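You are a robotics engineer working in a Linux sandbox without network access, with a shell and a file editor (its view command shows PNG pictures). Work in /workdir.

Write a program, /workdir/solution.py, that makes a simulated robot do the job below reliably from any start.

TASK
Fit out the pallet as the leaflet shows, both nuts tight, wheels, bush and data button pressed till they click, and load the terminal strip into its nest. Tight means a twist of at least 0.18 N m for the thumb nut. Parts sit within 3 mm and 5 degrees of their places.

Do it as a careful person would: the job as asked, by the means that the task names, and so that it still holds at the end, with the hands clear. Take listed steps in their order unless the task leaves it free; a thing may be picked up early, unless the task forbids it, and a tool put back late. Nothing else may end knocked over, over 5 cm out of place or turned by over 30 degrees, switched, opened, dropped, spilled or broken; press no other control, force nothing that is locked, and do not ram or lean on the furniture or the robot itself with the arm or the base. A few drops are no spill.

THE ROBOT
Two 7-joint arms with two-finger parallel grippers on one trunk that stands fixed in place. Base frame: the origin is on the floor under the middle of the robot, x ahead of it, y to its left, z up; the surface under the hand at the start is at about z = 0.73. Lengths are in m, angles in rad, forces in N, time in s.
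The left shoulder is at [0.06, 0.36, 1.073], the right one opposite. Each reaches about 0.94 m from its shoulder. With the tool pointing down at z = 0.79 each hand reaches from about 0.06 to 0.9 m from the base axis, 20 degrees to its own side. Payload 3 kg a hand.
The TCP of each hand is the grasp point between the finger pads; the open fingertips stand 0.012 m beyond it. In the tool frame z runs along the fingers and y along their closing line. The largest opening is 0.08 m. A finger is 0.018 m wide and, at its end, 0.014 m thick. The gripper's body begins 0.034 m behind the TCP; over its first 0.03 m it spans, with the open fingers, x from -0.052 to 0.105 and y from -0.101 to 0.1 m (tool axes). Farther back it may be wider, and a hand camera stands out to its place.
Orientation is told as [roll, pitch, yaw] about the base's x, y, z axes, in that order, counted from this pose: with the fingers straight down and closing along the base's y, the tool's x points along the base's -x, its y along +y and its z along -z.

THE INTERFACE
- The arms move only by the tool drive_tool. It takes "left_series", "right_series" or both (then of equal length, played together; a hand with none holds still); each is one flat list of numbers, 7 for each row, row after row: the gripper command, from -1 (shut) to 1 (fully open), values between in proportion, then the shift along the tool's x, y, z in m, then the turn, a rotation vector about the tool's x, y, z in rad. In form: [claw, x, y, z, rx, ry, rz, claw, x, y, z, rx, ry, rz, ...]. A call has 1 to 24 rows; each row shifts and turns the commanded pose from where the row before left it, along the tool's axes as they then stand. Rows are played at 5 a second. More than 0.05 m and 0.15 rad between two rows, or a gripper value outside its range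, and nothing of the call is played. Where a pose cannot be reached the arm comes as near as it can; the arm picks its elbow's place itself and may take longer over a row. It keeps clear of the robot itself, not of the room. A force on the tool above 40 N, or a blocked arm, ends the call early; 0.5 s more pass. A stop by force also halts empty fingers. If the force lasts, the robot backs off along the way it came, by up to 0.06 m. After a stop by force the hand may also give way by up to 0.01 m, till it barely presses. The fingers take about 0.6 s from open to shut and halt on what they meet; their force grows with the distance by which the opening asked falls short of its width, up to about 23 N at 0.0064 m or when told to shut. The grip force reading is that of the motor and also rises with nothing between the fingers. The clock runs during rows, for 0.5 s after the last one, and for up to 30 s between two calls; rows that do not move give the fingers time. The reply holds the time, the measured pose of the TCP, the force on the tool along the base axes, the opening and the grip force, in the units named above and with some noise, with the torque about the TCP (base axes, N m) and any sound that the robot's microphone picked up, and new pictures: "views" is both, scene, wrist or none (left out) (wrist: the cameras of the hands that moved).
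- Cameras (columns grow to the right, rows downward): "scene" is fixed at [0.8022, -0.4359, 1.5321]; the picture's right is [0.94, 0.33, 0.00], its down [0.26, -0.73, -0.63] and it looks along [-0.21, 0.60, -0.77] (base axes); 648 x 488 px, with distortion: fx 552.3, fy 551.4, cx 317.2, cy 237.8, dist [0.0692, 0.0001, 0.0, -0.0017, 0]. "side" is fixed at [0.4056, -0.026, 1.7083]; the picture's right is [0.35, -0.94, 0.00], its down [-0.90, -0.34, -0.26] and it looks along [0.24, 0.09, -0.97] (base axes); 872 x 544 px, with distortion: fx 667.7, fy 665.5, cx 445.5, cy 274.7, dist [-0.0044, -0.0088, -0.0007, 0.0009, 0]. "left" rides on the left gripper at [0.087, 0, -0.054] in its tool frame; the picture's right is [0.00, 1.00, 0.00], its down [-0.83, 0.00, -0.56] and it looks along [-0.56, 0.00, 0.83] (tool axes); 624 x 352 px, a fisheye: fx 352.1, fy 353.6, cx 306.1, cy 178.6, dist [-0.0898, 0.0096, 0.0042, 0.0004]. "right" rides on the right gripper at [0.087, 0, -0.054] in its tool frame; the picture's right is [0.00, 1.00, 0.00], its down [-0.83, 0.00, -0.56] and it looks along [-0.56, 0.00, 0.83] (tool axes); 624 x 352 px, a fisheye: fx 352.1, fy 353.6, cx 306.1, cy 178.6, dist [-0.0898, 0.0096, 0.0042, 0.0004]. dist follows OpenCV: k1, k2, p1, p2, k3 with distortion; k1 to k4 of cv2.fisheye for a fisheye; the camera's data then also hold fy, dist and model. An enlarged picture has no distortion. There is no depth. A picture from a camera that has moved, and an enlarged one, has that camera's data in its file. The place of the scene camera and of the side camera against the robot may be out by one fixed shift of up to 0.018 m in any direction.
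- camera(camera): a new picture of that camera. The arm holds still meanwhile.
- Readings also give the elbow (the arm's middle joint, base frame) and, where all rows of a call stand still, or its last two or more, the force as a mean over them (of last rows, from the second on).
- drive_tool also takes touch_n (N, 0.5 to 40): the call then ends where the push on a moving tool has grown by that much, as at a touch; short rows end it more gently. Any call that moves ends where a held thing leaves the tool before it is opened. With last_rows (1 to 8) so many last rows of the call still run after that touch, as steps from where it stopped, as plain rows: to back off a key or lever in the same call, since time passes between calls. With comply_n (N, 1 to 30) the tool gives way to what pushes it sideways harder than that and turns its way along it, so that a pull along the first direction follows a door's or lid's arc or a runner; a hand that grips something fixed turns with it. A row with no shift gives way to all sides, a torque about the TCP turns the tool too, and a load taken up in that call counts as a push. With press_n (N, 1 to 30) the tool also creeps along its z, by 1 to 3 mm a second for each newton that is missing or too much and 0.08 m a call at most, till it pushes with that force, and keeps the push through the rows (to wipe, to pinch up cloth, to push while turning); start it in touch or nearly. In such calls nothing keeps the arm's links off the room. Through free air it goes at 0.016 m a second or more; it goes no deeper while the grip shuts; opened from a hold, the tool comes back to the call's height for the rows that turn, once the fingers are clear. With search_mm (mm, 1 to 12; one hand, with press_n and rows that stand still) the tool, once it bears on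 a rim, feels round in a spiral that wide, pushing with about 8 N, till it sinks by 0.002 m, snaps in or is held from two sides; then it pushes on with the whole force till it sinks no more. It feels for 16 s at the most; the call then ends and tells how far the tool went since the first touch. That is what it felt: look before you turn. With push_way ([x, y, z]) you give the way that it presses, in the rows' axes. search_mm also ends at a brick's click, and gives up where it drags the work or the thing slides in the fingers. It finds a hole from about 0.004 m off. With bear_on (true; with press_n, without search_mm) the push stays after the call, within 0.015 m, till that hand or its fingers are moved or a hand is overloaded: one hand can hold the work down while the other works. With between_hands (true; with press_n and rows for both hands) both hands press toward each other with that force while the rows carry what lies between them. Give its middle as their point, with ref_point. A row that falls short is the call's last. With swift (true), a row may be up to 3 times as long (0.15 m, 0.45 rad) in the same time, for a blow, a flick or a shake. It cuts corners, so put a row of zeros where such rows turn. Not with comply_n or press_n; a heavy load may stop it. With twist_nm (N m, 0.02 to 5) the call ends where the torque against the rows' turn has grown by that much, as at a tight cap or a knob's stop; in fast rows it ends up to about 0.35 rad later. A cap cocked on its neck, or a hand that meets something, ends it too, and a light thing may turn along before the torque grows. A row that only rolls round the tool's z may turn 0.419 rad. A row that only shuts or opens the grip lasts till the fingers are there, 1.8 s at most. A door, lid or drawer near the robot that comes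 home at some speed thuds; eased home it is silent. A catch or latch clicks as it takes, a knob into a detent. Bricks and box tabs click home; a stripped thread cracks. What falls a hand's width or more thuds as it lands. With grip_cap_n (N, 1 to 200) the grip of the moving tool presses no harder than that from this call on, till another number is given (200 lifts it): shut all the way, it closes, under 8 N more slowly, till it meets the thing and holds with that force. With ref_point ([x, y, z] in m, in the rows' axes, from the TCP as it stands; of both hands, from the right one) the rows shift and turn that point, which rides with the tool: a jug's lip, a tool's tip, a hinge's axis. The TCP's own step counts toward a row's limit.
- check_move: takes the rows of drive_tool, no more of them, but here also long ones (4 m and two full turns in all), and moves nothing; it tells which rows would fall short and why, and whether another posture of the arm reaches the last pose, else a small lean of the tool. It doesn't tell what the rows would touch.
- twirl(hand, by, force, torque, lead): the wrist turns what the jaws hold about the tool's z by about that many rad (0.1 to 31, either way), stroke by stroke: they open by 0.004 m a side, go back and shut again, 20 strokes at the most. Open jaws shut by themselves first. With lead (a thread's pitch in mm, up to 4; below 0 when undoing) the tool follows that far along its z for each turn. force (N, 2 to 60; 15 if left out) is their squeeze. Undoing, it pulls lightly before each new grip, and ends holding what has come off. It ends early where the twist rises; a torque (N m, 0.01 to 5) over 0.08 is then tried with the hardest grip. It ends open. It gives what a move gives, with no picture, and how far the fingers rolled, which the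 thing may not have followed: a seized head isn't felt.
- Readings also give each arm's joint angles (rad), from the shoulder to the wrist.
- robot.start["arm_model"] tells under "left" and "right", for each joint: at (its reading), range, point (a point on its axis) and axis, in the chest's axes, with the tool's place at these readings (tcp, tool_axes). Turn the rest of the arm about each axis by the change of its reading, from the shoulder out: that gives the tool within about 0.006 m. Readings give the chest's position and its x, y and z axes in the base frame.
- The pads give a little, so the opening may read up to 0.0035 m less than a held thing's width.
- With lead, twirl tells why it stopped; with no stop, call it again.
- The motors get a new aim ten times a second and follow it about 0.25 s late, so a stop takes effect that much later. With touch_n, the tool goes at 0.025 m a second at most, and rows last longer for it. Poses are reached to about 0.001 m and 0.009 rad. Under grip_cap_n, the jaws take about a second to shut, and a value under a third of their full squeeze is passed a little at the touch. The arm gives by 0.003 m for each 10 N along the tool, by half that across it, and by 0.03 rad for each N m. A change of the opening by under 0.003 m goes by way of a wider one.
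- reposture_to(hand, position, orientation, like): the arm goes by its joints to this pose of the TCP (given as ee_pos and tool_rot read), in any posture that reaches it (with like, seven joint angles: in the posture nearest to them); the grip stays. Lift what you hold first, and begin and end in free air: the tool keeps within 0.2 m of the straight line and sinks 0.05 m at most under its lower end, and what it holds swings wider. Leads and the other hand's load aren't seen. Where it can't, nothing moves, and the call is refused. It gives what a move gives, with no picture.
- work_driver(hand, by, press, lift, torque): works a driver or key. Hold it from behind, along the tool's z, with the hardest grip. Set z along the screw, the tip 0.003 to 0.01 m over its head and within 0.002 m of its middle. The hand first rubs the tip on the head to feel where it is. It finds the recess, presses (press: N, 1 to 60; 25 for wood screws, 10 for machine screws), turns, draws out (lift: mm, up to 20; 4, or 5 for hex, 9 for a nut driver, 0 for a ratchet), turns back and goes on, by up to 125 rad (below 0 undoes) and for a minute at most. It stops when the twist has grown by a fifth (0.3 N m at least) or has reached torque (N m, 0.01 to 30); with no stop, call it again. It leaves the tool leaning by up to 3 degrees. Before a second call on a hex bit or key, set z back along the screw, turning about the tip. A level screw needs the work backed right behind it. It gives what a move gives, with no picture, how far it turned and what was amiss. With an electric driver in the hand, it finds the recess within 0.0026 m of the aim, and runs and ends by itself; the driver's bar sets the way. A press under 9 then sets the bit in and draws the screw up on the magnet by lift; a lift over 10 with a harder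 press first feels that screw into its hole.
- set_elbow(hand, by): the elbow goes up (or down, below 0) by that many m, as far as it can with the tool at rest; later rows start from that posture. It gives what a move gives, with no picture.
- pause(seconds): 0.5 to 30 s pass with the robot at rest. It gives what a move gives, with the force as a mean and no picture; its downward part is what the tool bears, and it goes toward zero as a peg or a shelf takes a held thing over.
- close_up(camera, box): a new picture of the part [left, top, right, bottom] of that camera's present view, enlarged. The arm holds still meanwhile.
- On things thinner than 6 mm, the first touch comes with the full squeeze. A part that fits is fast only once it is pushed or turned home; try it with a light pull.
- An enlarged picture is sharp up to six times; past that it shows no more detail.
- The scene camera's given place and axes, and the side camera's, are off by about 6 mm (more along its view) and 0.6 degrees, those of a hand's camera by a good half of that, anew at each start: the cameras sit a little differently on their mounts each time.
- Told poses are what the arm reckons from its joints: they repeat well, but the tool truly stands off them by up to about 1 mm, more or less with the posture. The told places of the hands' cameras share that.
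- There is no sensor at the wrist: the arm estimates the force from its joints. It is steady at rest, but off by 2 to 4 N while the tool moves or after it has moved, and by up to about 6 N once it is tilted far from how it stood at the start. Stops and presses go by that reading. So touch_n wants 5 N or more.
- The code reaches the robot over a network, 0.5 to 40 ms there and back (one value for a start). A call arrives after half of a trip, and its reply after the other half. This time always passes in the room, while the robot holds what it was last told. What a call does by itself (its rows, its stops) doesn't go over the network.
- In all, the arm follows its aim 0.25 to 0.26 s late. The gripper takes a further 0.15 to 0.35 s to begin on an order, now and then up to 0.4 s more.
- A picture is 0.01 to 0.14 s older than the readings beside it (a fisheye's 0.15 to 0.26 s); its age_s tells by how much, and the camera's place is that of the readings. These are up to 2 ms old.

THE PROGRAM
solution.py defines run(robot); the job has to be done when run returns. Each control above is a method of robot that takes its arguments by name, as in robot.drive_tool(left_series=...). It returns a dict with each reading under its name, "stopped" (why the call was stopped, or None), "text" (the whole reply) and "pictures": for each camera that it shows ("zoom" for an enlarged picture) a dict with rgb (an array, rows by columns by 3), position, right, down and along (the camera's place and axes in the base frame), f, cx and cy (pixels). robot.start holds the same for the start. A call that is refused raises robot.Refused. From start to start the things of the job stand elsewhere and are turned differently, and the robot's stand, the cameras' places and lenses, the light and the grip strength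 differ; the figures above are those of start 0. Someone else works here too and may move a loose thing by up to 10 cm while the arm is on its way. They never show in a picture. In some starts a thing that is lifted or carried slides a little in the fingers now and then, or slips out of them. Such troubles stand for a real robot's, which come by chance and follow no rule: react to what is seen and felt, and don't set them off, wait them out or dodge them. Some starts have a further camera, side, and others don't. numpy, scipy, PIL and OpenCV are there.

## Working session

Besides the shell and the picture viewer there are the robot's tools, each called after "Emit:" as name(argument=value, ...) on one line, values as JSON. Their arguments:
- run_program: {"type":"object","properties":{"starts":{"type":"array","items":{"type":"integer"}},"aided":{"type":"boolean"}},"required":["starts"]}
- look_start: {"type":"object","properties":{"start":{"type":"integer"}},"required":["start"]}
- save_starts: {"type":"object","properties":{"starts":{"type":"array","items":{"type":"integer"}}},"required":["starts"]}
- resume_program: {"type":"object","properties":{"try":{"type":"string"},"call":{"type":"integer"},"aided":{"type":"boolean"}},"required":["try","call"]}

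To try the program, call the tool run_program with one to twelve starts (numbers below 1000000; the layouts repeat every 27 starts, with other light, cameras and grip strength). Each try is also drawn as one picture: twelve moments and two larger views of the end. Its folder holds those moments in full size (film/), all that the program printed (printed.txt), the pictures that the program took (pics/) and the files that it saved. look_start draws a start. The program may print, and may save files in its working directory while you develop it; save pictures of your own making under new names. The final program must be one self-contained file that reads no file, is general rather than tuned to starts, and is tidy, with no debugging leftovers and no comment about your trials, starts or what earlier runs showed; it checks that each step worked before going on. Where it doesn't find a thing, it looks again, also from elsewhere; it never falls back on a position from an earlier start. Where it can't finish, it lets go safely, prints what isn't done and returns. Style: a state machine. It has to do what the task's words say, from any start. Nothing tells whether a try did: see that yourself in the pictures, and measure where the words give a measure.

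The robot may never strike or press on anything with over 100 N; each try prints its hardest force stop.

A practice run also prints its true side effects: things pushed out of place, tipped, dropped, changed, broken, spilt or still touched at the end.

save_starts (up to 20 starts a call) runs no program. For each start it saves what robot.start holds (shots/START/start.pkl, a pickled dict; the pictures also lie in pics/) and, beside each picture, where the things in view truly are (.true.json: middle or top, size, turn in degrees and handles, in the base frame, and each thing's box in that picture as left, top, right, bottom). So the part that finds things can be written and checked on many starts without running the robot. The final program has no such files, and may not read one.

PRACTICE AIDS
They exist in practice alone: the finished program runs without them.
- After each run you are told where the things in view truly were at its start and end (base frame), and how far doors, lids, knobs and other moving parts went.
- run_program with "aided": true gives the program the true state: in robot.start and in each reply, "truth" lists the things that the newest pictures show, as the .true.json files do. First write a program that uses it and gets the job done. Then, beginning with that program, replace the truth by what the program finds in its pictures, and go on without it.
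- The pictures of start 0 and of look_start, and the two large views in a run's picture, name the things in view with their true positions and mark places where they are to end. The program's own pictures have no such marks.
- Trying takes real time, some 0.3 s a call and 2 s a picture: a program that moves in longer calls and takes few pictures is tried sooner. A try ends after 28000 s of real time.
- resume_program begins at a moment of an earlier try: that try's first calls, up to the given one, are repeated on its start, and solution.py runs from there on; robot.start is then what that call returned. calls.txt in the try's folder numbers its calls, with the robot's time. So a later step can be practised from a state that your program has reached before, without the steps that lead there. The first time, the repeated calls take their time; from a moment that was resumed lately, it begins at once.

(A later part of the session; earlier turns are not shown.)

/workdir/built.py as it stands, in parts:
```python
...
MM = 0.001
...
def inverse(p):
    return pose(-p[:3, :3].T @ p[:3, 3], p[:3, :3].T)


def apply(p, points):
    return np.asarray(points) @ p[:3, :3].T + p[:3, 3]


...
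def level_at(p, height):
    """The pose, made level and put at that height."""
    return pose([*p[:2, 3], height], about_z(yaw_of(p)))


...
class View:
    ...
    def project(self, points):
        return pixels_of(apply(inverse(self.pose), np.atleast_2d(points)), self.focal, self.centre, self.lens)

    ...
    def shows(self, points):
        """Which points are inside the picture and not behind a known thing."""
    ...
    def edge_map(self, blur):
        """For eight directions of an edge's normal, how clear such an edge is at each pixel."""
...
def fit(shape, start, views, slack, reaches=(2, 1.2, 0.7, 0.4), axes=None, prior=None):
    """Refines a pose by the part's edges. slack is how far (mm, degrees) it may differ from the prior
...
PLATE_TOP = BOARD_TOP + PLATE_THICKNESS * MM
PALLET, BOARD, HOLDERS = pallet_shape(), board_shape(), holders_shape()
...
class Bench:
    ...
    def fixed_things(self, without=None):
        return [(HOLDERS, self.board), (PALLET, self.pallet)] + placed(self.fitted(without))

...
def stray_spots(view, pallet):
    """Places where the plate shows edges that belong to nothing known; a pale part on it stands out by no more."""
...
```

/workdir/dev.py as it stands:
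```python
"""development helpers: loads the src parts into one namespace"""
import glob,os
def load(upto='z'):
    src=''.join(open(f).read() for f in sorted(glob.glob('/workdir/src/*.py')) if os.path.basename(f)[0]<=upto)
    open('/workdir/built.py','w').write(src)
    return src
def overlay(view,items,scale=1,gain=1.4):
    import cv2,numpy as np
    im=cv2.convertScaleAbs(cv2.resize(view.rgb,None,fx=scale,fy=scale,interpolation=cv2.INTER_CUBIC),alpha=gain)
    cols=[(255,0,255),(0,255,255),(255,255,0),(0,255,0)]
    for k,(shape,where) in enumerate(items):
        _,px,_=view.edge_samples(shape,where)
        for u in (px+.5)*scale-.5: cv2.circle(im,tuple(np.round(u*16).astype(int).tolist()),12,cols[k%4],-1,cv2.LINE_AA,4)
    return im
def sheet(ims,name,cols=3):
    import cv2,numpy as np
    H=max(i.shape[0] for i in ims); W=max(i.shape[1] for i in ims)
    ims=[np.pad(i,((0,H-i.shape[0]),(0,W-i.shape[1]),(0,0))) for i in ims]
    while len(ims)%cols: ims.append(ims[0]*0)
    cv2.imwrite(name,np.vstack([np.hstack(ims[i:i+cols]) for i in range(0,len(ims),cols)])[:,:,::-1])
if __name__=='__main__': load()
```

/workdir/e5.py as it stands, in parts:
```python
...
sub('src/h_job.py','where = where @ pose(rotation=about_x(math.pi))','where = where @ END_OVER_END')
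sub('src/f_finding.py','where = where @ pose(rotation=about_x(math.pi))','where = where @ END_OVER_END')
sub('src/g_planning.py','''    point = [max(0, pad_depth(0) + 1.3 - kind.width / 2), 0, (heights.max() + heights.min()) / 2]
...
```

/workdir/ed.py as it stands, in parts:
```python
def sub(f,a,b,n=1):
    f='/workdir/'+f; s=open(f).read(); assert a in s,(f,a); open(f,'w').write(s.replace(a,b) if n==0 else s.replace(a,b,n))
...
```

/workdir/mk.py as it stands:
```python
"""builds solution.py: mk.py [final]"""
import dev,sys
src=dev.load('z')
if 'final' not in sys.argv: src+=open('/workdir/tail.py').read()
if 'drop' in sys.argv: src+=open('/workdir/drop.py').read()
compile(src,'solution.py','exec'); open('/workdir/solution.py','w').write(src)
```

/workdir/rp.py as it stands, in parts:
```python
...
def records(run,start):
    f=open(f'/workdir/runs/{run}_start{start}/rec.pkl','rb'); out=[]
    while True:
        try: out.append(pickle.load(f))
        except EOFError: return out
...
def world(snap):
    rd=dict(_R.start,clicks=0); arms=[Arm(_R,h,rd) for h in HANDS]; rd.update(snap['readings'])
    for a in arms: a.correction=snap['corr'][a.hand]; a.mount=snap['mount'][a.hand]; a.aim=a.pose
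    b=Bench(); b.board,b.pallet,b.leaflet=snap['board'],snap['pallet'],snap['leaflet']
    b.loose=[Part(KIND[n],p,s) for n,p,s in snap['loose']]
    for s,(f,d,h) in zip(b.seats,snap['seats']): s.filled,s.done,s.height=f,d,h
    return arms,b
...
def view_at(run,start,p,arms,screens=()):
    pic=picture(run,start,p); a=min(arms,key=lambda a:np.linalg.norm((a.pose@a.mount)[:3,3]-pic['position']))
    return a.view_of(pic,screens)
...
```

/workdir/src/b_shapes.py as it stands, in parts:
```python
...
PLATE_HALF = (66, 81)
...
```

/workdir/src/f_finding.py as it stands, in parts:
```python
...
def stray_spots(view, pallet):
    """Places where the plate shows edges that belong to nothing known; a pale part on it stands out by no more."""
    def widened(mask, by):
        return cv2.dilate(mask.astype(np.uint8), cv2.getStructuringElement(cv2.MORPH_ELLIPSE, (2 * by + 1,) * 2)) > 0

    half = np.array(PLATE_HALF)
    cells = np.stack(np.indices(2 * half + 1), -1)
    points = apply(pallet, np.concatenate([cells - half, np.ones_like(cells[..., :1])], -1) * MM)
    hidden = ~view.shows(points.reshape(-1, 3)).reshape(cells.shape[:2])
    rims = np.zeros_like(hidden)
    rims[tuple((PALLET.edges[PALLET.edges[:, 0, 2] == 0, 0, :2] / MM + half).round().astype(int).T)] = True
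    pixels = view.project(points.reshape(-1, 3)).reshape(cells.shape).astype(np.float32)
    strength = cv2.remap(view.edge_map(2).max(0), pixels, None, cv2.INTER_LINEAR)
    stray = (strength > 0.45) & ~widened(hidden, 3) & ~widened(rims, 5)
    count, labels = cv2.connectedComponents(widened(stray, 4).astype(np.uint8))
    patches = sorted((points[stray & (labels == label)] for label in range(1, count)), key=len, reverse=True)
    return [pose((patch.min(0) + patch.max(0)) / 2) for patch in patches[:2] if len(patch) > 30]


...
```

```bash
cd /workdir && cat rp.py lg.py sh.py pp.py; ls runs | tail -40 | tr '\n' ' '
```

```text
"""replay helpers: records(run,start) -> list of (name, snap, args, result); world(snap) -> arms, bench; view_at(...)"""
import dev,glob,json,time,sys,pickle; exec(dev.load('z'))
np.set_printoptions(precision=1,suppress=True,linewidth=200)
KIND={k.name:k for k in LEAFLET_ORDER}
def P(p): return f"{p[:3,3]*1e3} tilt {angle_between(p[:3,2],UP)/DEG:.0f} yaw {yaw_of(p)/DEG:.0f}"
def records(run,start):
    f=open(f'/workdir/runs/{run}_start{start}/rec.pkl','rb'); out=[]
    while True:
        try: out.append(pickle.load(f))
        except EOFError: return out
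class _R:
    start=pickle.load(open('/workdir/shots/0/start.pkl','rb'))
def world(snap):
    rd=dict(_R.start,clicks=0); arms=[Arm(_R,h,rd) for h in HANDS]; rd.update(snap['readings'])
    for a in arms: a.correction=snap['corr'][a.hand]; a.mount=snap['mount'][a.hand]; a.aim=a.pose
    b=Bench(); b.board,b.pallet,b.leaflet=snap['board'],snap['pallet'],snap['leaflet']
    b.loose=[Part(KIND[n],p,s) for n,p,s in snap['loose']]
    for s,(f,d,h) in zip(b.seats,snap['seats']): s.filled,s.done,s.height=f,d,h
    return arms,b
def picture(run,start,p):
    fs=[f for f in sorted(glob.glob(f'/workdir/runs/{run}_start{start}/pics/*.png')) if '/000_' not in f]
    pic=json.load(open(fs[p-1][:-3]+'json')); pic['rgb']=cv2.imread(fs[p-1])[:,:,::-1].copy(); return pic
def view_at(run,start,p,arms,screens=()):
    pic=picture(run,start,p); a=min(arms,key=lambda a:np.linalg.norm((a.pose@a.mount)[:3,3]-pic['position']))
    return a.view_of(pic,screens)
def desc(m):
    ln=lambda p:angle_between(p[:3,2],-UP)/DEG
    return f"{m.arm.hand[0].upper()}->{'seat' if m.seat else P(m.target)} c{m.cost:.1f} w{m.grip.width:.0f} lean {ln(m.pick):.0f}/{ln(m.target@m.grip.tool):.0f}"
"""compact summary of logs: lg.py RUN [start]"""
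import sys,glob,re
for d in sorted(glob.glob(f'/workdir/runs/{sys.argv[1]}_start*'),key=lambda d:int(d.split('start')[1])):
    if len(sys.argv)>2 and d.split('start')[1] not in sys.argv[2:]: continue
    T=open(d+'/log.txt').read(); out=[]
    gf=re.findall(r'gf ([\d.]+)',T)
    for blk in re.split(r'\n(?=\[\d+ p)',T):
        m=re.match(r'\[(\d+) p(\d+)\].* (\w+)$',blk.split('\n')[0])
        if not m: continue
        n,st=m[1],m[3]
        if st=='CHOOSE':
            k=re.search(r'\n  ([a-z ]+) \[.*(left|right) -> (\S+).*lean (\d+)/(\d+)',blk)
            if k: out.append(k[1].split()[-1][:3]+k[2][0].upper()+('*' if k[3]=='spot' else '')+(f'({k[4]}/{k[5]})' if max(int(k[4]),int(k[5]))>25 else ''))
        if st=='INSERT':
            f=re.findall(r"touch_n': (\d+)",blk); out.append(':'+(f[-1] if f else '?')+('S' if 'search_mm' in blk else ''))
        if st=='TIGHTEN': out.append('T'+''.join(x[0] for x in re.findall(r"fingers_slip: (\w+)",blk)).lower())
        if st in('PULL_PALLET','SURVEY','INSPECT','RECOVER','DRAG'): out.append(st[:4])
        for x in re.findall(r'MISHAP (.*)',blk): out.append(f'<<{n} {st}: {x[:90]}>>')
        for x in re.findall(r'heard: (\w+)',blk):
            if x!='snap': out.append(f'!{x}@{n}')
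        if 'leant' in blk: out.append(f'!!LEANT@{n}')
        if 'Traceback' in blk: out.append('CRASH '+blk[-400:])
    print(d.split('_')[-1],'gf',gf[:1],' '.join(out).replace(' :',':'))
"""sh.py RUN START FROMCALL TOCALL: part of a log"""
import sys,re
T=open(f'/workdir/runs/{sys.argv[1]}_start{sys.argv[2]}/log.txt').read()
for blk in re.split(r'\n(?=\[\d+ p)',T):
    m=re.match(r'\[(\d+) p',blk)
    if m and int(sys.argv[3])<=int(m[1])<=int(sys.argv[4]):
        blk=re.sub(r'stopped in row (\d+) \(\w+ hand\): the (force on the tool changed|torque grew).*',r'STOP\1',blk)
        blk=re.sub(r' cpu \d+| tilt 0.[01]|\'|touch_n|twist_nm','',blk); blk=re.sub(r' +',' ',blk).replace('[ ','[').replace(' ]',']')
        if 'INSPECT' in blk.split('\n')[0] and len(sys.argv)<6: blk=blk.split('\n')[0]
        print('\n'.join(l[:190] for l in blk.split('\n')))
"""pp.py RUN START p1 p2 ... : sheet of the program's pictures by log number"""
import sys,glob,cv2,numpy as np,dev
fs=[f for f in sorted(glob.glob(f'/workdir/runs/{sys.argv[1]}_start{sys.argv[2]}/pics/*.png')) if '/000_' not in f]
ims=[]
for p in sys.argv[3:]:
    im=cv2.imread(fs[int(p)-1])[:,:,::-1]; s=400/im.shape[0]
    im=cv2.convertScaleAbs(cv2.resize(im,None,fx=s,fy=s,interpolation=cv2.INTER_AREA),alpha=1.3)[:, :520].copy()
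    cv2.putText(im,p,(5,20),0,0.7,(255,255,0),2); ims.append(im)
dev.sheet(ims,'/workdir/v/m.png',min(4,len(ims)))
024_start1 024_start10 024_start11 024_start12 024_start2 024_start3 024_start4 024_start5 024_start6 024_start7 024_start8 024_start9 025_start7 026_start13 026_start15 026_start16 026_start18 026_start20 026_start21 026_start22 026_start23 026_start24 026_start25 027_start20 028_start20 029_start20 030_start20 030_start23 031_start14 031_start17 031_start19 031_start26 031_start27 031_start29 031_start32 031_start35 031_start37 031_start38 031_start47 031_start50 
```

```bash
cd /workdir && cat src/c_vision.py
```

```text
# ---------------------------------------------------------------- pictures and model fitting

class View:
    """A picture with its camera, and the things known to stand in front of others in it."""

    def __init__(self, picture, correction=None):
        self.picture = picture
        self.rgb = picture["rgb"]
        axes = np.column_stack([picture[key] for key in ("right", "down", "along")])
        self.told = pose(picture["position"], Rotation.from_matrix(axes).as_matrix())
        self.pose = self.told if correction is None else self.told @ correction
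        self.focal = np.array([picture["f"], picture.get("fy", picture["f"])])
        self.centre = np.array([picture["cx"], picture["cy"]])
        self.size = np.array(self.rgb.shape[1::-1])
        self.lens = picture["dist"] if picture.get("model") == "fisheye" else None
        self.log = np.log(cv2.GaussianBlur(self.rgb.astype(np.float32), (0, 0), 0.7) + 12)
        self.screens = []
        self.edge_maps = {}

    @property
    def eye(self):
        return self.pose[:3, 3]

    def project(self, points):
        return pixels_of(apply(inverse(self.pose), np.atleast_2d(points)), self.focal, self.centre, self.lens)

    def ray(self, pixel):
        flat = (np.asarray(pixel) - self.centre) / self.focal
        if self.lens is not None:
            flat = cv2.fisheye.undistortPoints(flat.reshape(1, 1, 2), np.eye(3), np.array(self.lens))[0, 0]
        return unit(self.pose[:3, :3] @ np.append(flat, 1))

    def on_level(self, pixel, height):
        ray = self.ray(pixel)
        return self.eye + ray * (height - self.eye[2]) / ray[2]

    def pixel_size(self, point):
        return np.linalg.norm(point - self.eye) / self.focal[0]

    def shows(self, points):
        """Which points are inside the picture and not behind a known thing."""
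        pixels = self.project(points)
        shown = (pixels > 3).all(1) & (pixels < self.size - 4).all(1)
        for shape, where in self.screens:
            back = inverse(where)
            shown &= ~shape.hides(apply(back, points), apply(back, self.eye), 0.4 * MM)
        return shown

    def edge_samples(self, shape, where):
        """The part's edges in view: their points in space, their pixels and their normals there."""
        points, tangents = shape.seen_edges(apply(inverse(where), self.eye))
        points, tangents = apply(where, points), tangents @ where[:3, :3].T
        shown = self.shows(points)
        points, tangents = points[shown], tangents[shown]
        pixels = self.project(points)
        along = unit(self.project(points + 0.1 * MM * tangents) - pixels)
        return points, pixels, np.c_[-along[:, 1], along[:, 0]]

    def slopes_across(self, pixels, normals, reach, blur):
        """Colour change per pixel along each normal, at the returned offsets."""
        step = max(0.5, blur / 2)
        count = math.ceil((reach + 2 * blur + 1) / step)
        offsets = np.arange(-count, count + 1) * step
        line = pixels[:, None] + normals[:, None] * offsets[:, None]
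        along = np.c_[normals[:, 1], -normals[:, 0]][:, None]
        profile = sum(cv2.remap(self.log, (line + side * along).astype(np.float32), None, cv2.INTER_LINEAR,
                                borderMode=cv2.BORDER_REPLICATE) for side in (-3, -1.5, 0, 1.5, 3)) / 5
        slope = gaussian_filter1d(profile, blur / step, axis=1, order=1) / step
        return offsets, np.linalg.norm(slope, axis=2)

    def nearest_edges(self, pixels, normals, reach):
        """For each pixel the offset of the best edge within reach, and that edge's clearness."""
        blur = max(0.8, reach / 8)
        offsets, slope = self.slopes_across(pixels, normals, reach, blur)
        inner = slope[:, 1:-1]
        peak = (inner >= slope[:, 2:]) & (inner >= slope[:, :-2]) & (np.abs(offsets[1:-1]) <= reach)
        best = np.argmax(peak * inner * np.exp(-(offsets[1:-1] / reach) ** 2), 1)
        rows = np.arange(len(pixels))
        before, top, after = (slope[rows, best + k] for k in range(3))
        fine = np.clip((before - after) / np.minimum(2 * (before - 2 * top + after), -1e-9), -0.5, 0.5)
        contrast = top * math.hypot(blur, 1.1)
        clearness = peak[rows, best] * np.clip((contrast - 0.025) / 0.045, 0, 1)
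        return offsets[best + 1] + fine * (offsets[1] - offsets[0]), clearness

    def edge_map(self, blur):
        """For eight directions of an edge's normal, how clear such an edge is at each pixel."""
        if blur not in self.edge_maps:
            smooth = cv2.GaussianBlur(self.log, (0, 0), blur)
            across, down = (cv2.Sobel(smooth, cv2.CV_32F, *order, ksize=1) / 2 for order in ((1, 0), (0, 1)))
            slopes = [np.linalg.norm(across * math.cos(a) + down * math.sin(a), axis=2) for a in np.arange(8) * math.pi / 8]
            contrast = np.array(slopes) * math.hypot(blur, 1.1)
            self.edge_maps[blur] = contrast / (contrast + 0.06)
        return self.edge_maps[blur]

    def best_shift(self, shape, where, reach):
        """The pose, moved across the line of sight by up to reach, where its edges show best."""
        _, pixels, normals = self.edge_samples(shape, where)
        size = self.pixel_size(where[:3, 3])
        step = max(1, round(0.5 * MM / size))
        steps = np.arange(-int(reach / size / step), int(reach / size / step) + 1) * step
        shifts = np.stack(np.meshgrid(steps, steps), -1).reshape(-1, 2)
        spots = np.clip(pixels[::2].round().astype(int) + shifts[:, None], 0, self.size - 1)
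        directions = (np.arctan2(normals[::2, 1], normals[::2, 0]) * 8 / math.pi).round().astype(int) % 8
        best = shifts[self.edge_map(step)[directions, spots[..., 1], spots[..., 0]].sum(1).argmax()]
        origin = self.project(where[:3, 3])[0]
        return shifted(where, (self.ray(origin + best) - self.ray(origin)) * np.linalg.norm(where[:3, 3] - self.eye))


def pixels_of(local, focal, centre, lens):
    """Pixels of points given in a camera's frame; lens holds a fisheye's coefficients."""
    if lens is None:
        return local[:, :2] / np.maximum(local[:, 2:], 1e-3) * focal + centre
    radius = np.linalg.norm(local[:, :2], axis=1) + 1e-12
    angle = np.arctan2(radius, local[:, 2])
    bent = angle * (1 + sum(k * angle ** (2 * i + 2) for i, k in enumerate(lens)))
    return local[:, :2] * (bent / radius)[:, None] * focal + centre


def edge_equations(view, shape, where, reach):
    """Linearised edge errors in m: their points, their gradients in space, their values, weights."""
    points, pixels, normals = view.edge_samples(shape, where)
    if len(points) == 0:
        return points, points, np.zeros(0), np.zeros(0)
    size = view.pixel_size(where[:3, 3])
    offsets, clearness = view.nearest_edges(pixels, normals, max(reach / size, 2))
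    gradient = np.stack([((view.project(points + 1e-5 * axis) - pixels) * normals).sum(1) / 1e-5
                         for axis in np.eye(3)], 1)
    return points, gradient * size, offsets * size, clearness


def robust_solve(rows, errors, weights, scale, prior_rows, prior_errors):
    """Least squares that discounts errors beyond scale; the prior's rows are in standard deviations."""
    step = np.zeros(rows.shape[1])
    for widen in (3, 2, 1, 1):
        weight = weights / (1 + ((errors - rows @ step) / (scale * widen)) ** 2) / (3 * scale) ** 2
        normal = (rows.T * weight) @ rows + prior_rows.T @ prior_rows
        step = np.linalg.solve(normal, (rows.T * weight) @ errors + prior_rows.T @ prior_errors)
    return step


def nudged(where, step):
    return pose(where[:3, 3] + step[:3], turn(step[3:]) @ where[:3, :3])


def difference(a, b):
    """Shift and turn, along the base axes, from pose b to pose a."""
    return np.r_[a[:3, 3] - b[:3, 3], turn_vector(a[:3, :3] @ b[:3, :3].T)]


def fit(shape, start, views, slack, reaches=(2, 1.2, 0.7, 0.4), axes=None, prior=None):
    """Refines a pose by the part's edges. slack is how far (mm, degrees) it may differ from the prior
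    along and about the axes. Returns the pose and the share of its edges that were found."""
    prior = start if prior is None else prior
    axes = np.eye(3) if axes is None else axes
    prior_rows = np.kron(np.eye(2), axes.T) / (np.array(slack) * np.repeat([MM, DEG], 3))[:, None]
    where = start
    for reach in np.array(reaches) * MM:
        points, gradient, errors, weights = (
            np.concatenate(part) for part in zip(*(edge_equations(v, shape, where, reach) for v in views)))
        if weights.sum() < 8:
            return where, 0.0
        rows = np.c_[gradient, np.cross(points - where[:3, 3], gradient)]
        pull = prior_rows @ difference(prior, where)
        where = nudged(where, robust_solve(rows, errors, weights, reach / 4, prior_rows, pull))
    return where, agreement(shape, where, views)


def fit_level(shape, start, view, slack, reaches):
    """Refines the pose of a thing that stands level at a known height; slack is in mm and degrees."""
    where, score = fit(shape, start, [view], (slack[0], slack[0], 0.1, 0.05, 0.05, slack[1]), reaches)
    return level_at(where, start[2, 3]), score


def agreement(shape, where, views):
    """The share of the part's edges that the pictures show where they should be."""
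    found, total = 0.0, 0
    for view in views:
        tolerance = max(shape.roughness, 0.9 * view.pixel_size(where[:3, 3]))
        _, _, errors, clearness = edge_equations(view, shape, where, 1.5 * tolerance)
        found += (clearness * (np.abs(errors) < tolerance)).sum()
        total += len(errors)
    return found / max(total, 20)


def calibrate(views, shape, start):
    """How a hand's camera truly sits, from pictures of one still part: (correction, part's pose)."""
    correction, where = np.eye(4), start
    spread = np.r_[[5 * MM] * 3, [0.6 * DEG] * 3, [30 * MM] * 2, 0.4 * MM, [0.1 * DEG] * 2, 10 * DEG]
    for reach in np.array([8, 5, 3, 2, 1.2, 0.8, 0.6, 0.6]) * MM:
        blocks = []
        for view in views:
            view.pose = view.told @ correction
            points, gradient, errors, weights = edge_equations(view, shape, where, reach)
            local, slope = apply(inverse(view.pose), points), gradient @ view.pose[:3, :3]
            blocks.append(np.c_[-slope, -np.cross(local, slope), gradient,
                                np.cross(points - where[:3, 3], gradient), errors, weights])
        table = np.vstack(blocks)
        pull = np.r_[difference(np.eye(4), correction), difference(start, where)] / spread
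        step = robust_solve(table[:, :12], table[:, 12], table[:, 13], reach / 3, np.diag(1 / spread), pull)
        correction = correction @ pose(step[:3], turn(step[3:6]))
        where = nudged(where, step[6:])
    for view in views:
        view.pose = view.told @ correction
    return correction, where
```

```bash
cd /workdir && cat > t22.py <<'E'
from rp import *
tot=0;fp=0
for d in sorted(glob.glob('runs/031_start*')+glob.glob('runs/030_start*')):
    run,start=d.split('/')[1].split('_start'); out=[]
    for name,snap,args,res in records(run,start):
        if name=='measure_pallet' and len(args)==3:
            arms,b=world(snap)
            if np.linalg.norm(args[2][1]-b.pallet[:3,3])>.003: continue
            v=view_at(run,start,snap['pics']+1,arms,b.fixed_things())
            lv=level_at(b.pallet,PLATE_TOP); b.pallet=fit(PALLET,lv,[v],(0.4,0.4,0.15,0.05,0.05,0.2),(2,1.5,1,.6,.4))[0]
            v=view_at(run,start,snap['pics']+1,arms,b.fixed_things())
            sp=stray_spots(v,b.pallet); tot+=1; fp+=bool(sp)
            if sp: out.append(f"p{snap['pics']+1}:"+','.join(str((apply(inverse(b.pallet),s[:3,3])[:2]*1e3).round()) for s in sp))
    print(run,start,' '.join(out))
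print(tot,fp)
E
OMP_NUM_THREADS=1 python t22.py
```

```text
030 20 p30:[ 53. -68.],[-54. -63.] p88:[-46. -59.],[-35.  29.] p111:[-46. -57.],[ 53. -54.]
030 23 p29:[ 53. -66.],[-54. -63.] p92:[-49. -56.],[ 52. -55.]
031 14 p39:[17. 68.],[ 53. -68.] p86:[-50. -57.],[-35.  38.] p109:[-49. -58.],[ 52. -55.] p137:[-49. -58.],[ 52. -54.] p164:[-49. -58.],[ 52. -55.] p191:[-49. -58.],[ 52. -55.]
031 17 p27:[ 53. -66.],[-54. -63.] p58:[-54. -63.],[ 52. -64.] p79:[-49.  -0.],[-59.  26.] p103:[-49.  -0.],[ 53. -66.] p126:[-49.  -0.],[ 52. -65.]
031 19 p30:[ 53. -67.],[-53. -63.] p64:[-46.  20.],[48. 54.] p65:[-47.  -7.],[-53. -63.] p109:[53. 31.],[ 53. -23.] p110:[49. -2.],[-48. -59.] p118:[-46.  -3.],[ 53. -55.] p119:[-49. -60.],[ 51. -57.] p143:[-49. -57.],[ 53. -55.] p144:[-48. -60.],[ 51. -57.]
031 26 p36:[-9.  0.],[16. -0.] p37:[ 3. -0.],[-53. -65.] p54:[-36.   2.],[ 53. -67.] p55:[-53. -64.],[ 54. -65.] p78:[-35.  23.],[ 52. -68.] p79:[-52. -65.],[ 54. -62.] p93:[-36.  13.] p94:[-53. -64.],[ 53. -64.] p109:[-35.  16.],[50. 55.]
031 27 p65:[-46.  -3.],[ 53. -12.] p91:[-38.  38.],[-47. -58.] p92:[-46.   8.],[-48. -63.] p99:[ 53. -40.],[-49. -58.] p100:[ 48. -55.],[-48. -62.] p101:[ 52. -35.],[52. 55.] p102:[ 52. -35.],[-34.  32.] p103:[ 52. -42.],[-49. -58.] p104:[ 45. -24.],[50. 58.] p121:[ 53. -27.],[-48. -58.] p122:[ 48. -58.],[-48. -62.] p138:[ 53. -40.],[-49. -58.] p139:[ 48. -57.],[-48. -62.] p157:[ 53. -40.],[-49. -58.] p158:[ 48. -55.],[-48. -62.] p159:[ 52. -35.],[52. 55.]
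031 29 p62:[-35.  -4.],[ 52. -64.] p63:[-52. -58.],[ 54. -63.] p81:[-46.  -7.],[ 52. -64.] p82:[-48. -60.],[ 54. -63.] p107:[-46. -62.],[-35.   4.] p108:[-48. -60.],[ 51. -58.] p136:[-46.  -1.],[ 53. -55.] p137:[-48. -53.],[ 50. -58.] p160:[ 53. -37.],[-46. -61.] p161:[-49. -57.],[-45.  30.]
031 32 p35:[ 51. -68.] p41:[ 34. -39.],[ 51. -67.] p114:[-46. -35.],[ 53. -43.] p124:[-46. -61.],[ 52. -55.]
031 35 p29:[ 53. -67.],[-54. -63.] p49:[ 53. -67.],[-54. -63.] p70:[ 52. -66.],[-54. -63.] p90:[ 52. -67.],[-54. -63.] p100:[7. 0.],[16. -0.] p101:[ 1. -0.],[-53. -62.] p126:[-35.  -1.],[ 53. -39.] p127:[-53. -63.],[ 54. -62.] p151:[-35.  43.],[ 53. -66.] p187:[-49. -58.],[-35.  44.] p209:[-46. -58.],[ 53. -39.]
031 37 p28:[35. 26.],[ 52. -67.] p52:[ 52. -66.],[-54. -63.] p76:[-35.  41.],[ 52. -67.] p77:[-53. -58.],[ 54. -63.] p134:[-46.  17.],[-46. -56.] p141:[-46. -58.],[ 53. -54.] p151:[-46. -61.],[ 53. -40.]
031 38 p33:[ 52. -67.],[-53. -63.] p74:[-11.   6.],[49. 40.] p75:[-4. -0.],[ 41. -34.] p76:[12. 16.],[ 42. -18.] p77:[12.  8.],[44. 37.] p78:[-15.   6.],[52. 42.] p79:[-6. 18.],[45. 43.] p119:[-14.   6.],[52. 40.] p167:[-11.   7.],[48. 41.] p214:[-12.   7.],[51. 42.]
031 47 p31:[ 53. -68.],[-54. -63.] p42:[ 51. -68.],[48. 68.] p62:[10.  0.],[29. -6.] p63:[-12.  -0.],[ 54. -63.] p64:[10.  0.],[ 26. -55.] p65:[9. 0.],[ 27. -56.] p66:[-23.  -0.],[33. -5.] p67:[-3.  3.],[ -4. -38.] p112:[9. 0.],[-52. -64.] p145:[10.  0.],[-54. -63.] p190:[11.  0.],[-53. -64.]
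031 50 p31:[ 53. -66.],[-53. -63.] p41:[ 52. -66.],[-54. -62.] p61:[ 53. -68.],[-53. -64.] p85:[-35.  50.],[ 53. -67.] p125:[-35.  44.],[ 52. -66.] p139:[-47. -41.],[-36.  37.] p173:[-36.  18.],[ 53. -13.] p185:[-47. -57.],[-35.  31.] p196:[-47. -56.],[ 53. -40.]
112 112
```

```bash
cd /workdir && grep -n "PLATE_HALF\|POSTS\|STUDS\|DOWEL_HOLES\|BUSH_HOLE\|BUTTON_HOLE\|FLAG_SLOT" src/b_shapes.py | head -20; sed -n '/^def pallet_shape/,/^def /p' src/b_shapes.py; cat > t23.py <<'E'
from rp import *
import dev
ims=[]
for a in sys.argv[1:]:
    run,start,p=a.split(':'); p=int(p)
    for name,snap,args,res in records(run,start):
        if name=='measure_pallet' and snap['pics']+1==p:
            arms,b=world(snap); v=view_at(run,start,p,arms,b.fixed_things())
            b.pallet=fit(PALLET,level_at(b.pallet,PLATE_TOP),[v],(0.4,0.4,0.15,0.05,0.05,0.2),(2,1.5,1,.6,.4))[0]
            v=view_at(run,start,p,arms,b.fixed_things())
            half=np.array(PLATE_HALF); cells=np.stack(np.indices((2*half+1)*3),-1)/3
            pts=apply(b.pallet,np.concatenate([cells-half,np.ones_like(cells[...,:1])],-1)*MM)
            px=v.project(pts.reshape(-1,3)).reshape(cells.shape).astype(np.float32)
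            im=cv2.remap(v.rgb,px,None,cv2.INTER_LINEAR); st=cv2.remap(v.edge_map(2).max(0),px,None,cv2.INTER_LINEAR)
            hid=~v.shows(pts.reshape(-1,3)).reshape(cells.shape[:2])
            im2=np.dstack([(st>.45)*255,st*255*(~hid),hid*120]).astype(np.uint8)
            ims+= [im,im2]
dev.sheet(ims,'/workdir/v/m.png',4)
E
python t23.py 030:20:30 030:20:88 031:19:64 031:27:99
```

```text
134:PLATE_HALF = (66, 81)
136:DOWEL_HOLES = ((18.5, 30), (18.5, -30))
137:STUDS = ((0, 62), (0, -62))
138:POSTS = ((54, 69), (54, -69), (-54, 69), (-54, -69))
139:BUSH_HOLE = (-49.1, -26)
140:BUTTON_HOLE = (49, 0)
141:FLAG_SLOT = (-50, 24)
146:    shape = Shape(3).block(*PLATE_HALF, -PLATE_THICKNESS, 0, foot=False)
147:    shape.recess(FLAG_SLOT, (2.43, 13.5), 0).ring(6.5, 0, BUSH_HOLE).ring(5.25, 0, BUTTON_HOLE)
148:    for at in DOWEL_HOLES:
150:    for at in POSTS:
152:    for at in STUDS:
159:    for at in DOWEL_HOLES:
161:    for at in STUDS:
def pallet_shape():
    shape = Shape(3).block(*PLATE_HALF, -PLATE_THICKNESS, 0, foot=False)
    shape.recess(FLAG_SLOT, (2.43, 13.5), 0).ring(6.5, 0, BUSH_HOLE).ring(5.25, 0, BUTTON_HOLE)
    for at in DOWEL_HOLES:
        shape.ring(4.27, 0, at)
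    for at in POSTS:
        shape.cylinder(4, 1.5, 14, at).ring(2.8, 15.2, at).solid(True, (*at, 14.5), (3, 3, 0.6))
    for at in STUDS:
        shape.solid(True, (*at, 15), (3, 3, 15))
    return shape


def nest_shape():
```

View /workdir/v/m.png

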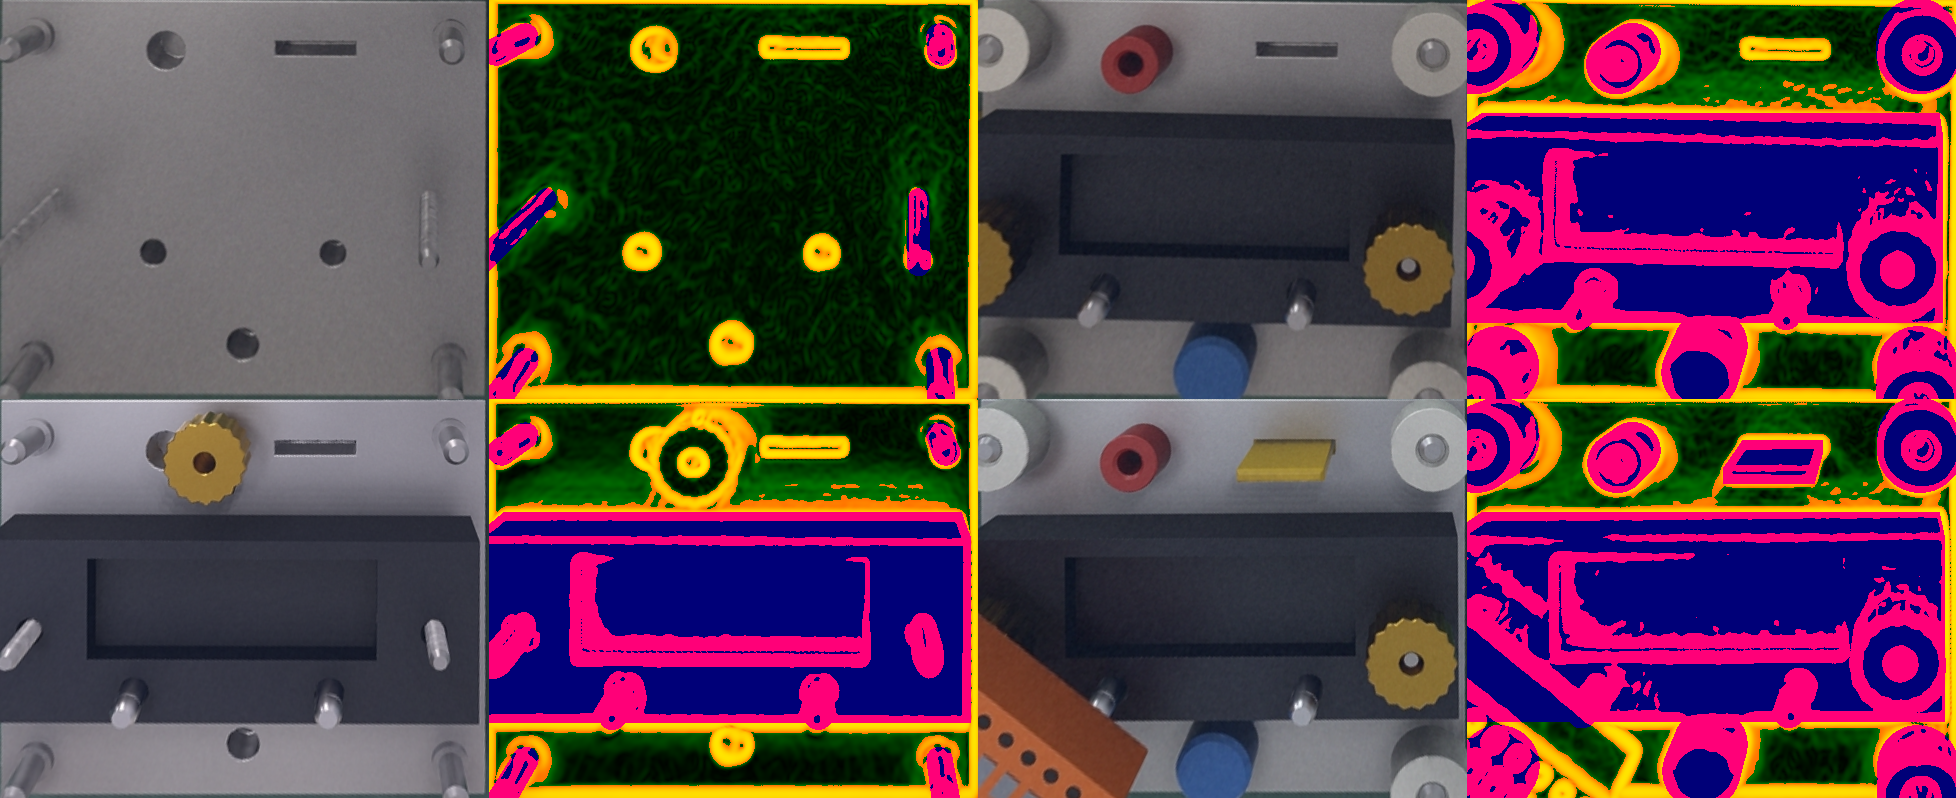

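```bash
cd /workdir && cat > t22.py <<'E'
from rp import *
def widened(mask, by): return cv2.dilate(mask.astype(np.uint8), cv2.getStructuringElement(cv2.MORPH_ELLIPSE, (2 * by + 1,) * 2)) > 0
data=[]
for d in sorted(glob.glob('runs/031_start*')+glob.glob('runs/030_start*')):
    run,start=d.split('/')[1].split('_start'); out=[]
    for name,snap,args,res in records(run,start):
        if name=='measure_pallet' and len(args)==3:
            arms,b=world(snap)
            if np.linalg.norm(args[2][1]-b.pallet[:3,3])>.003: continue
            v=view_at(run,start,snap['pics']+1,arms,b.fixed_things())
            lv=level_at(b.pallet,PLATE_TOP); b.pallet=fit(PALLET,lv,[v],(0.4,0.4,0.15,0.05,0.05,0.2),(2,1.5,1,.6,.4))[0]
            view=view_at(run,start,snap['pics']+1,arms,b.fixed_things()); pallet=b.pallet
            half = np.array(PLATE_HALF)
            cells = np.stack(np.indices(2 * half + 1), -1)
            points = apply(pallet, np.concatenate([cells - half, np.ones_like(cells[..., :1])], -1) * MM)
            hidden = ~view.shows(points.reshape(-1, 3)).reshape(cells.shape[:2])
            rims = np.zeros_like(hidden)
            rims[tuple((PALLET.edges[PALLET.edges[:, 0, 2] == 0, 0, :2] / MM + half).round().astype(int).T)] = True
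            pixels = view.project(points.reshape(-1, 3)).reshape(cells.shape).astype(np.float32)
            strength = cv2.remap(view.edge_map(2).max(0), pixels, None, cv2.INTER_LINEAR)
            data.append((f"{start}:{snap['pics']+1}",hidden,rims,strength))
pickle.dump(data,open('/tmp/stray.pkl','wb'))
for thr in (.45,.55,.6):
  for hm in (5,7):
    out=[]
    for nm,hidden,rims,strength in data:
        stray=(strength>thr)&~widened(hidden,hm)&~widened(rims,5)
        count, labels = cv2.connectedComponents(widened(stray, 4).astype(np.uint8))
        m=max([(stray&(labels==l)).sum() for l in range(1,count)],default=0)
        if m>20: out.append(f'{nm}={m}')
    print(thr,hm,len(out),' '.join(out) if thr>.5 else '')
E
OMP_NUM_THREADS=1 python t22.py
```

```text
0.45 5 92 
0.45 7 71 
0.55 5 70 20:88=46 20:111=28 23:92=38 14:39=106 14:137=25 17:79=688 17:103=743 17:126=714 19:64=334 19:65=457 19:109=67 19:110=299 19:119=90 19:144=85 26:36=1180 26:37=1209 27:65=50 27:91=179 27:92=142 27:99=152 27:100=102 27:101=373 27:102=375 27:103=200 27:104=138 27:121=96 27:122=82 27:138=152 27:139=93 27:157=149 27:158=100 27:159=367 29:63=29 29:81=45 29:82=233 29:107=40 29:108=243 29:137=94 29:161=73 32:41=140 35:100=1270 35:101=2030 35:126=21 35:127=32 35:209=22 37:28=105 37:77=34 37:134=125 37:151=29 38:74=647 38:75=1206 38:76=737 38:77=622 38:78=857 38:79=684 38:119=690 38:167=667 38:214=946 47:62=936 47:63=1985 47:64=2325 47:65=1212 47:66=953 47:67=1428 47:112=1844 47:145=1816 47:190=1837 50:139=269 50:185=26 50:196=33
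0.55 7 56 14:39=80 17:79=643 17:103=697 17:126=668 19:64=306 19:65=435 19:109=59 19:110=153 19:119=31 26:36=1148 26:37=1112 27:65=49 27:91=178 27:92=129 27:99=120 27:100=49 27:101=282 27:102=287 27:103=159 27:104=93 27:121=77 27:122=38 27:138=120 27:139=41 27:157=116 27:158=45 27:159=279 29:81=23 29:82=195 29:107=23 29:108=201 29:137=34 32:41=140 35:100=1223 35:101=1469 37:28=105 37:134=125 38:74=631 38:75=1145 38:76=669 38:77=582 38:78=822 38:79=673 38:119=674 38:167=650 38:214=910 47:62=857 47:63=1867 47:64=1179 47:65=1137 47:66=952 47:67=1390 47:112=1796 47:145=1755 47:190=1790 50:139=239
0.6 5 63 20:88=34 20:111=23 23:92=27 14:39=106 17:79=641 17:103=722 17:126=688 19:64=302 19:65=427 19:109=63 19:110=261 19:119=83 19:144=78 26:36=1067 26:37=1087 27:91=150 27:92=137 27:99=141 27:100=84 27:101=343 27:102=349 27:103=187 27:104=130 27:121=89 27:122=66 27:138=142 27:139=77 27:157=142 27:158=84 27:159=339 29:81=37 29:82=166 29:107=36 29:108=152 29:137=79 29:161=64 32:41=113 35:100=1225 35:101=1808 35:127=23 37:28=88 37:77=24 37:134=120 38:74=416 38:75=1036 38:76=530 38:77=510 38:78=365 38:79=537 38:119=415 38:167=413 38:214=424 47:62=865 47:63=1514 47:64=862 47:65=1094 47:66=866 47:67=1318 47:112=1686 47:145=1681 47:190=1691 50:139=237 50:196=24
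0.6 7 54 14:39=80 17:79=598 17:103=677 17:126=646 19:64=276 19:65=408 19:109=55 19:110=126 19:119=27 26:36=1036 26:37=1003 27:91=150 27:92=127 27:99=110 27:100=39 27:101=258 27:102=267 27:103=147 27:104=86 27:121=73 27:122=35 27:138=110 27:139=38 27:157=111 27:158=42 27:159=255 29:82=135 29:107=21 29:108=126 29:137=23 32:41=113 35:100=1180 35:101=1311 37:28=88 37:134=120 38:74=367 38:75=978 38:76=465 38:77=474 38:78=319 38:79=529 38:119=399 38:167=397 38:214=406 47:62=788 47:63=1174 47:64=759 47:65=960 47:66=754 47:67=1285 47:112=1645 47:145=1626 47:190=1651 50:139=210
```

```bash
cd /workdir && python - <<'E'
from ed import *
sub('f_finding','(strength > 0.45) & ~widened(hidden, 3)','(strength > 0.6) & ~widened(hidden, 6)')
E
grep -n "strength > " src/f_finding.py; cat ed.py; python mk.py; cp -r src src_032
```

```text
108:    stray = (strength > 0.45) & ~widened(hidden, 3) & ~widened(rims, 5)
def sub(f,a,b,n=1):
    f='/workdir/'+f; s=open(f).read(); assert a in s,(f,a); open(f,'w').write(s.replace(a,b) if n==0 else s.replace(a,b,n))
def cut(f,a,b,new):
    """replace from the start of a up to the start of b (None: the end)"""
    f='/workdir/'+f; s=open(f).read(); i=s.index(a); j=len(s) if b is None else s.index(b,i+1); open(f,'w').write(s[:i]+new+s[j:])
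Traceback (most recent call last):
  File "<stdin>", line 2, in <module>
  File "/workdir/ed.py", line 2, in sub
    f='/workdir/'+f; s=open(f).read(); assert a in s,(f,a); open(f,'w').write(s.replace(a,b) if n==0 else s.replace(a,b,n))
                       ~~~~^^^
FileNotFoundError: [Errno 2] No such file or directory: '/workdir/f_finding'
```

```bash
cd /workdir && python - <<'E'
from ed import *
sub('src/f_finding.py','(strength > 0.45) & ~widened(hidden, 3)','(strength > 0.6) & ~widened(hidden, 6)')
E
grep -n "strength > " src/f_finding.py; python mk.py; rm -r src_032; cp -r src src_032; tail -3 solution.py
```

```text
108:    stray = (strength > 0.6) & ~widened(hidden, 6) & ~widened(rims, 5)
    try: job.run()
    except Exception: L(_tb.format_exc()); raise
    print(f"t {_S['t']:.0f} calls {_S['calls']} mishaps {len(job.mishaps)} cpu {_time.process_time():.0f} elbow y {_S['ey']:.2f}")
```

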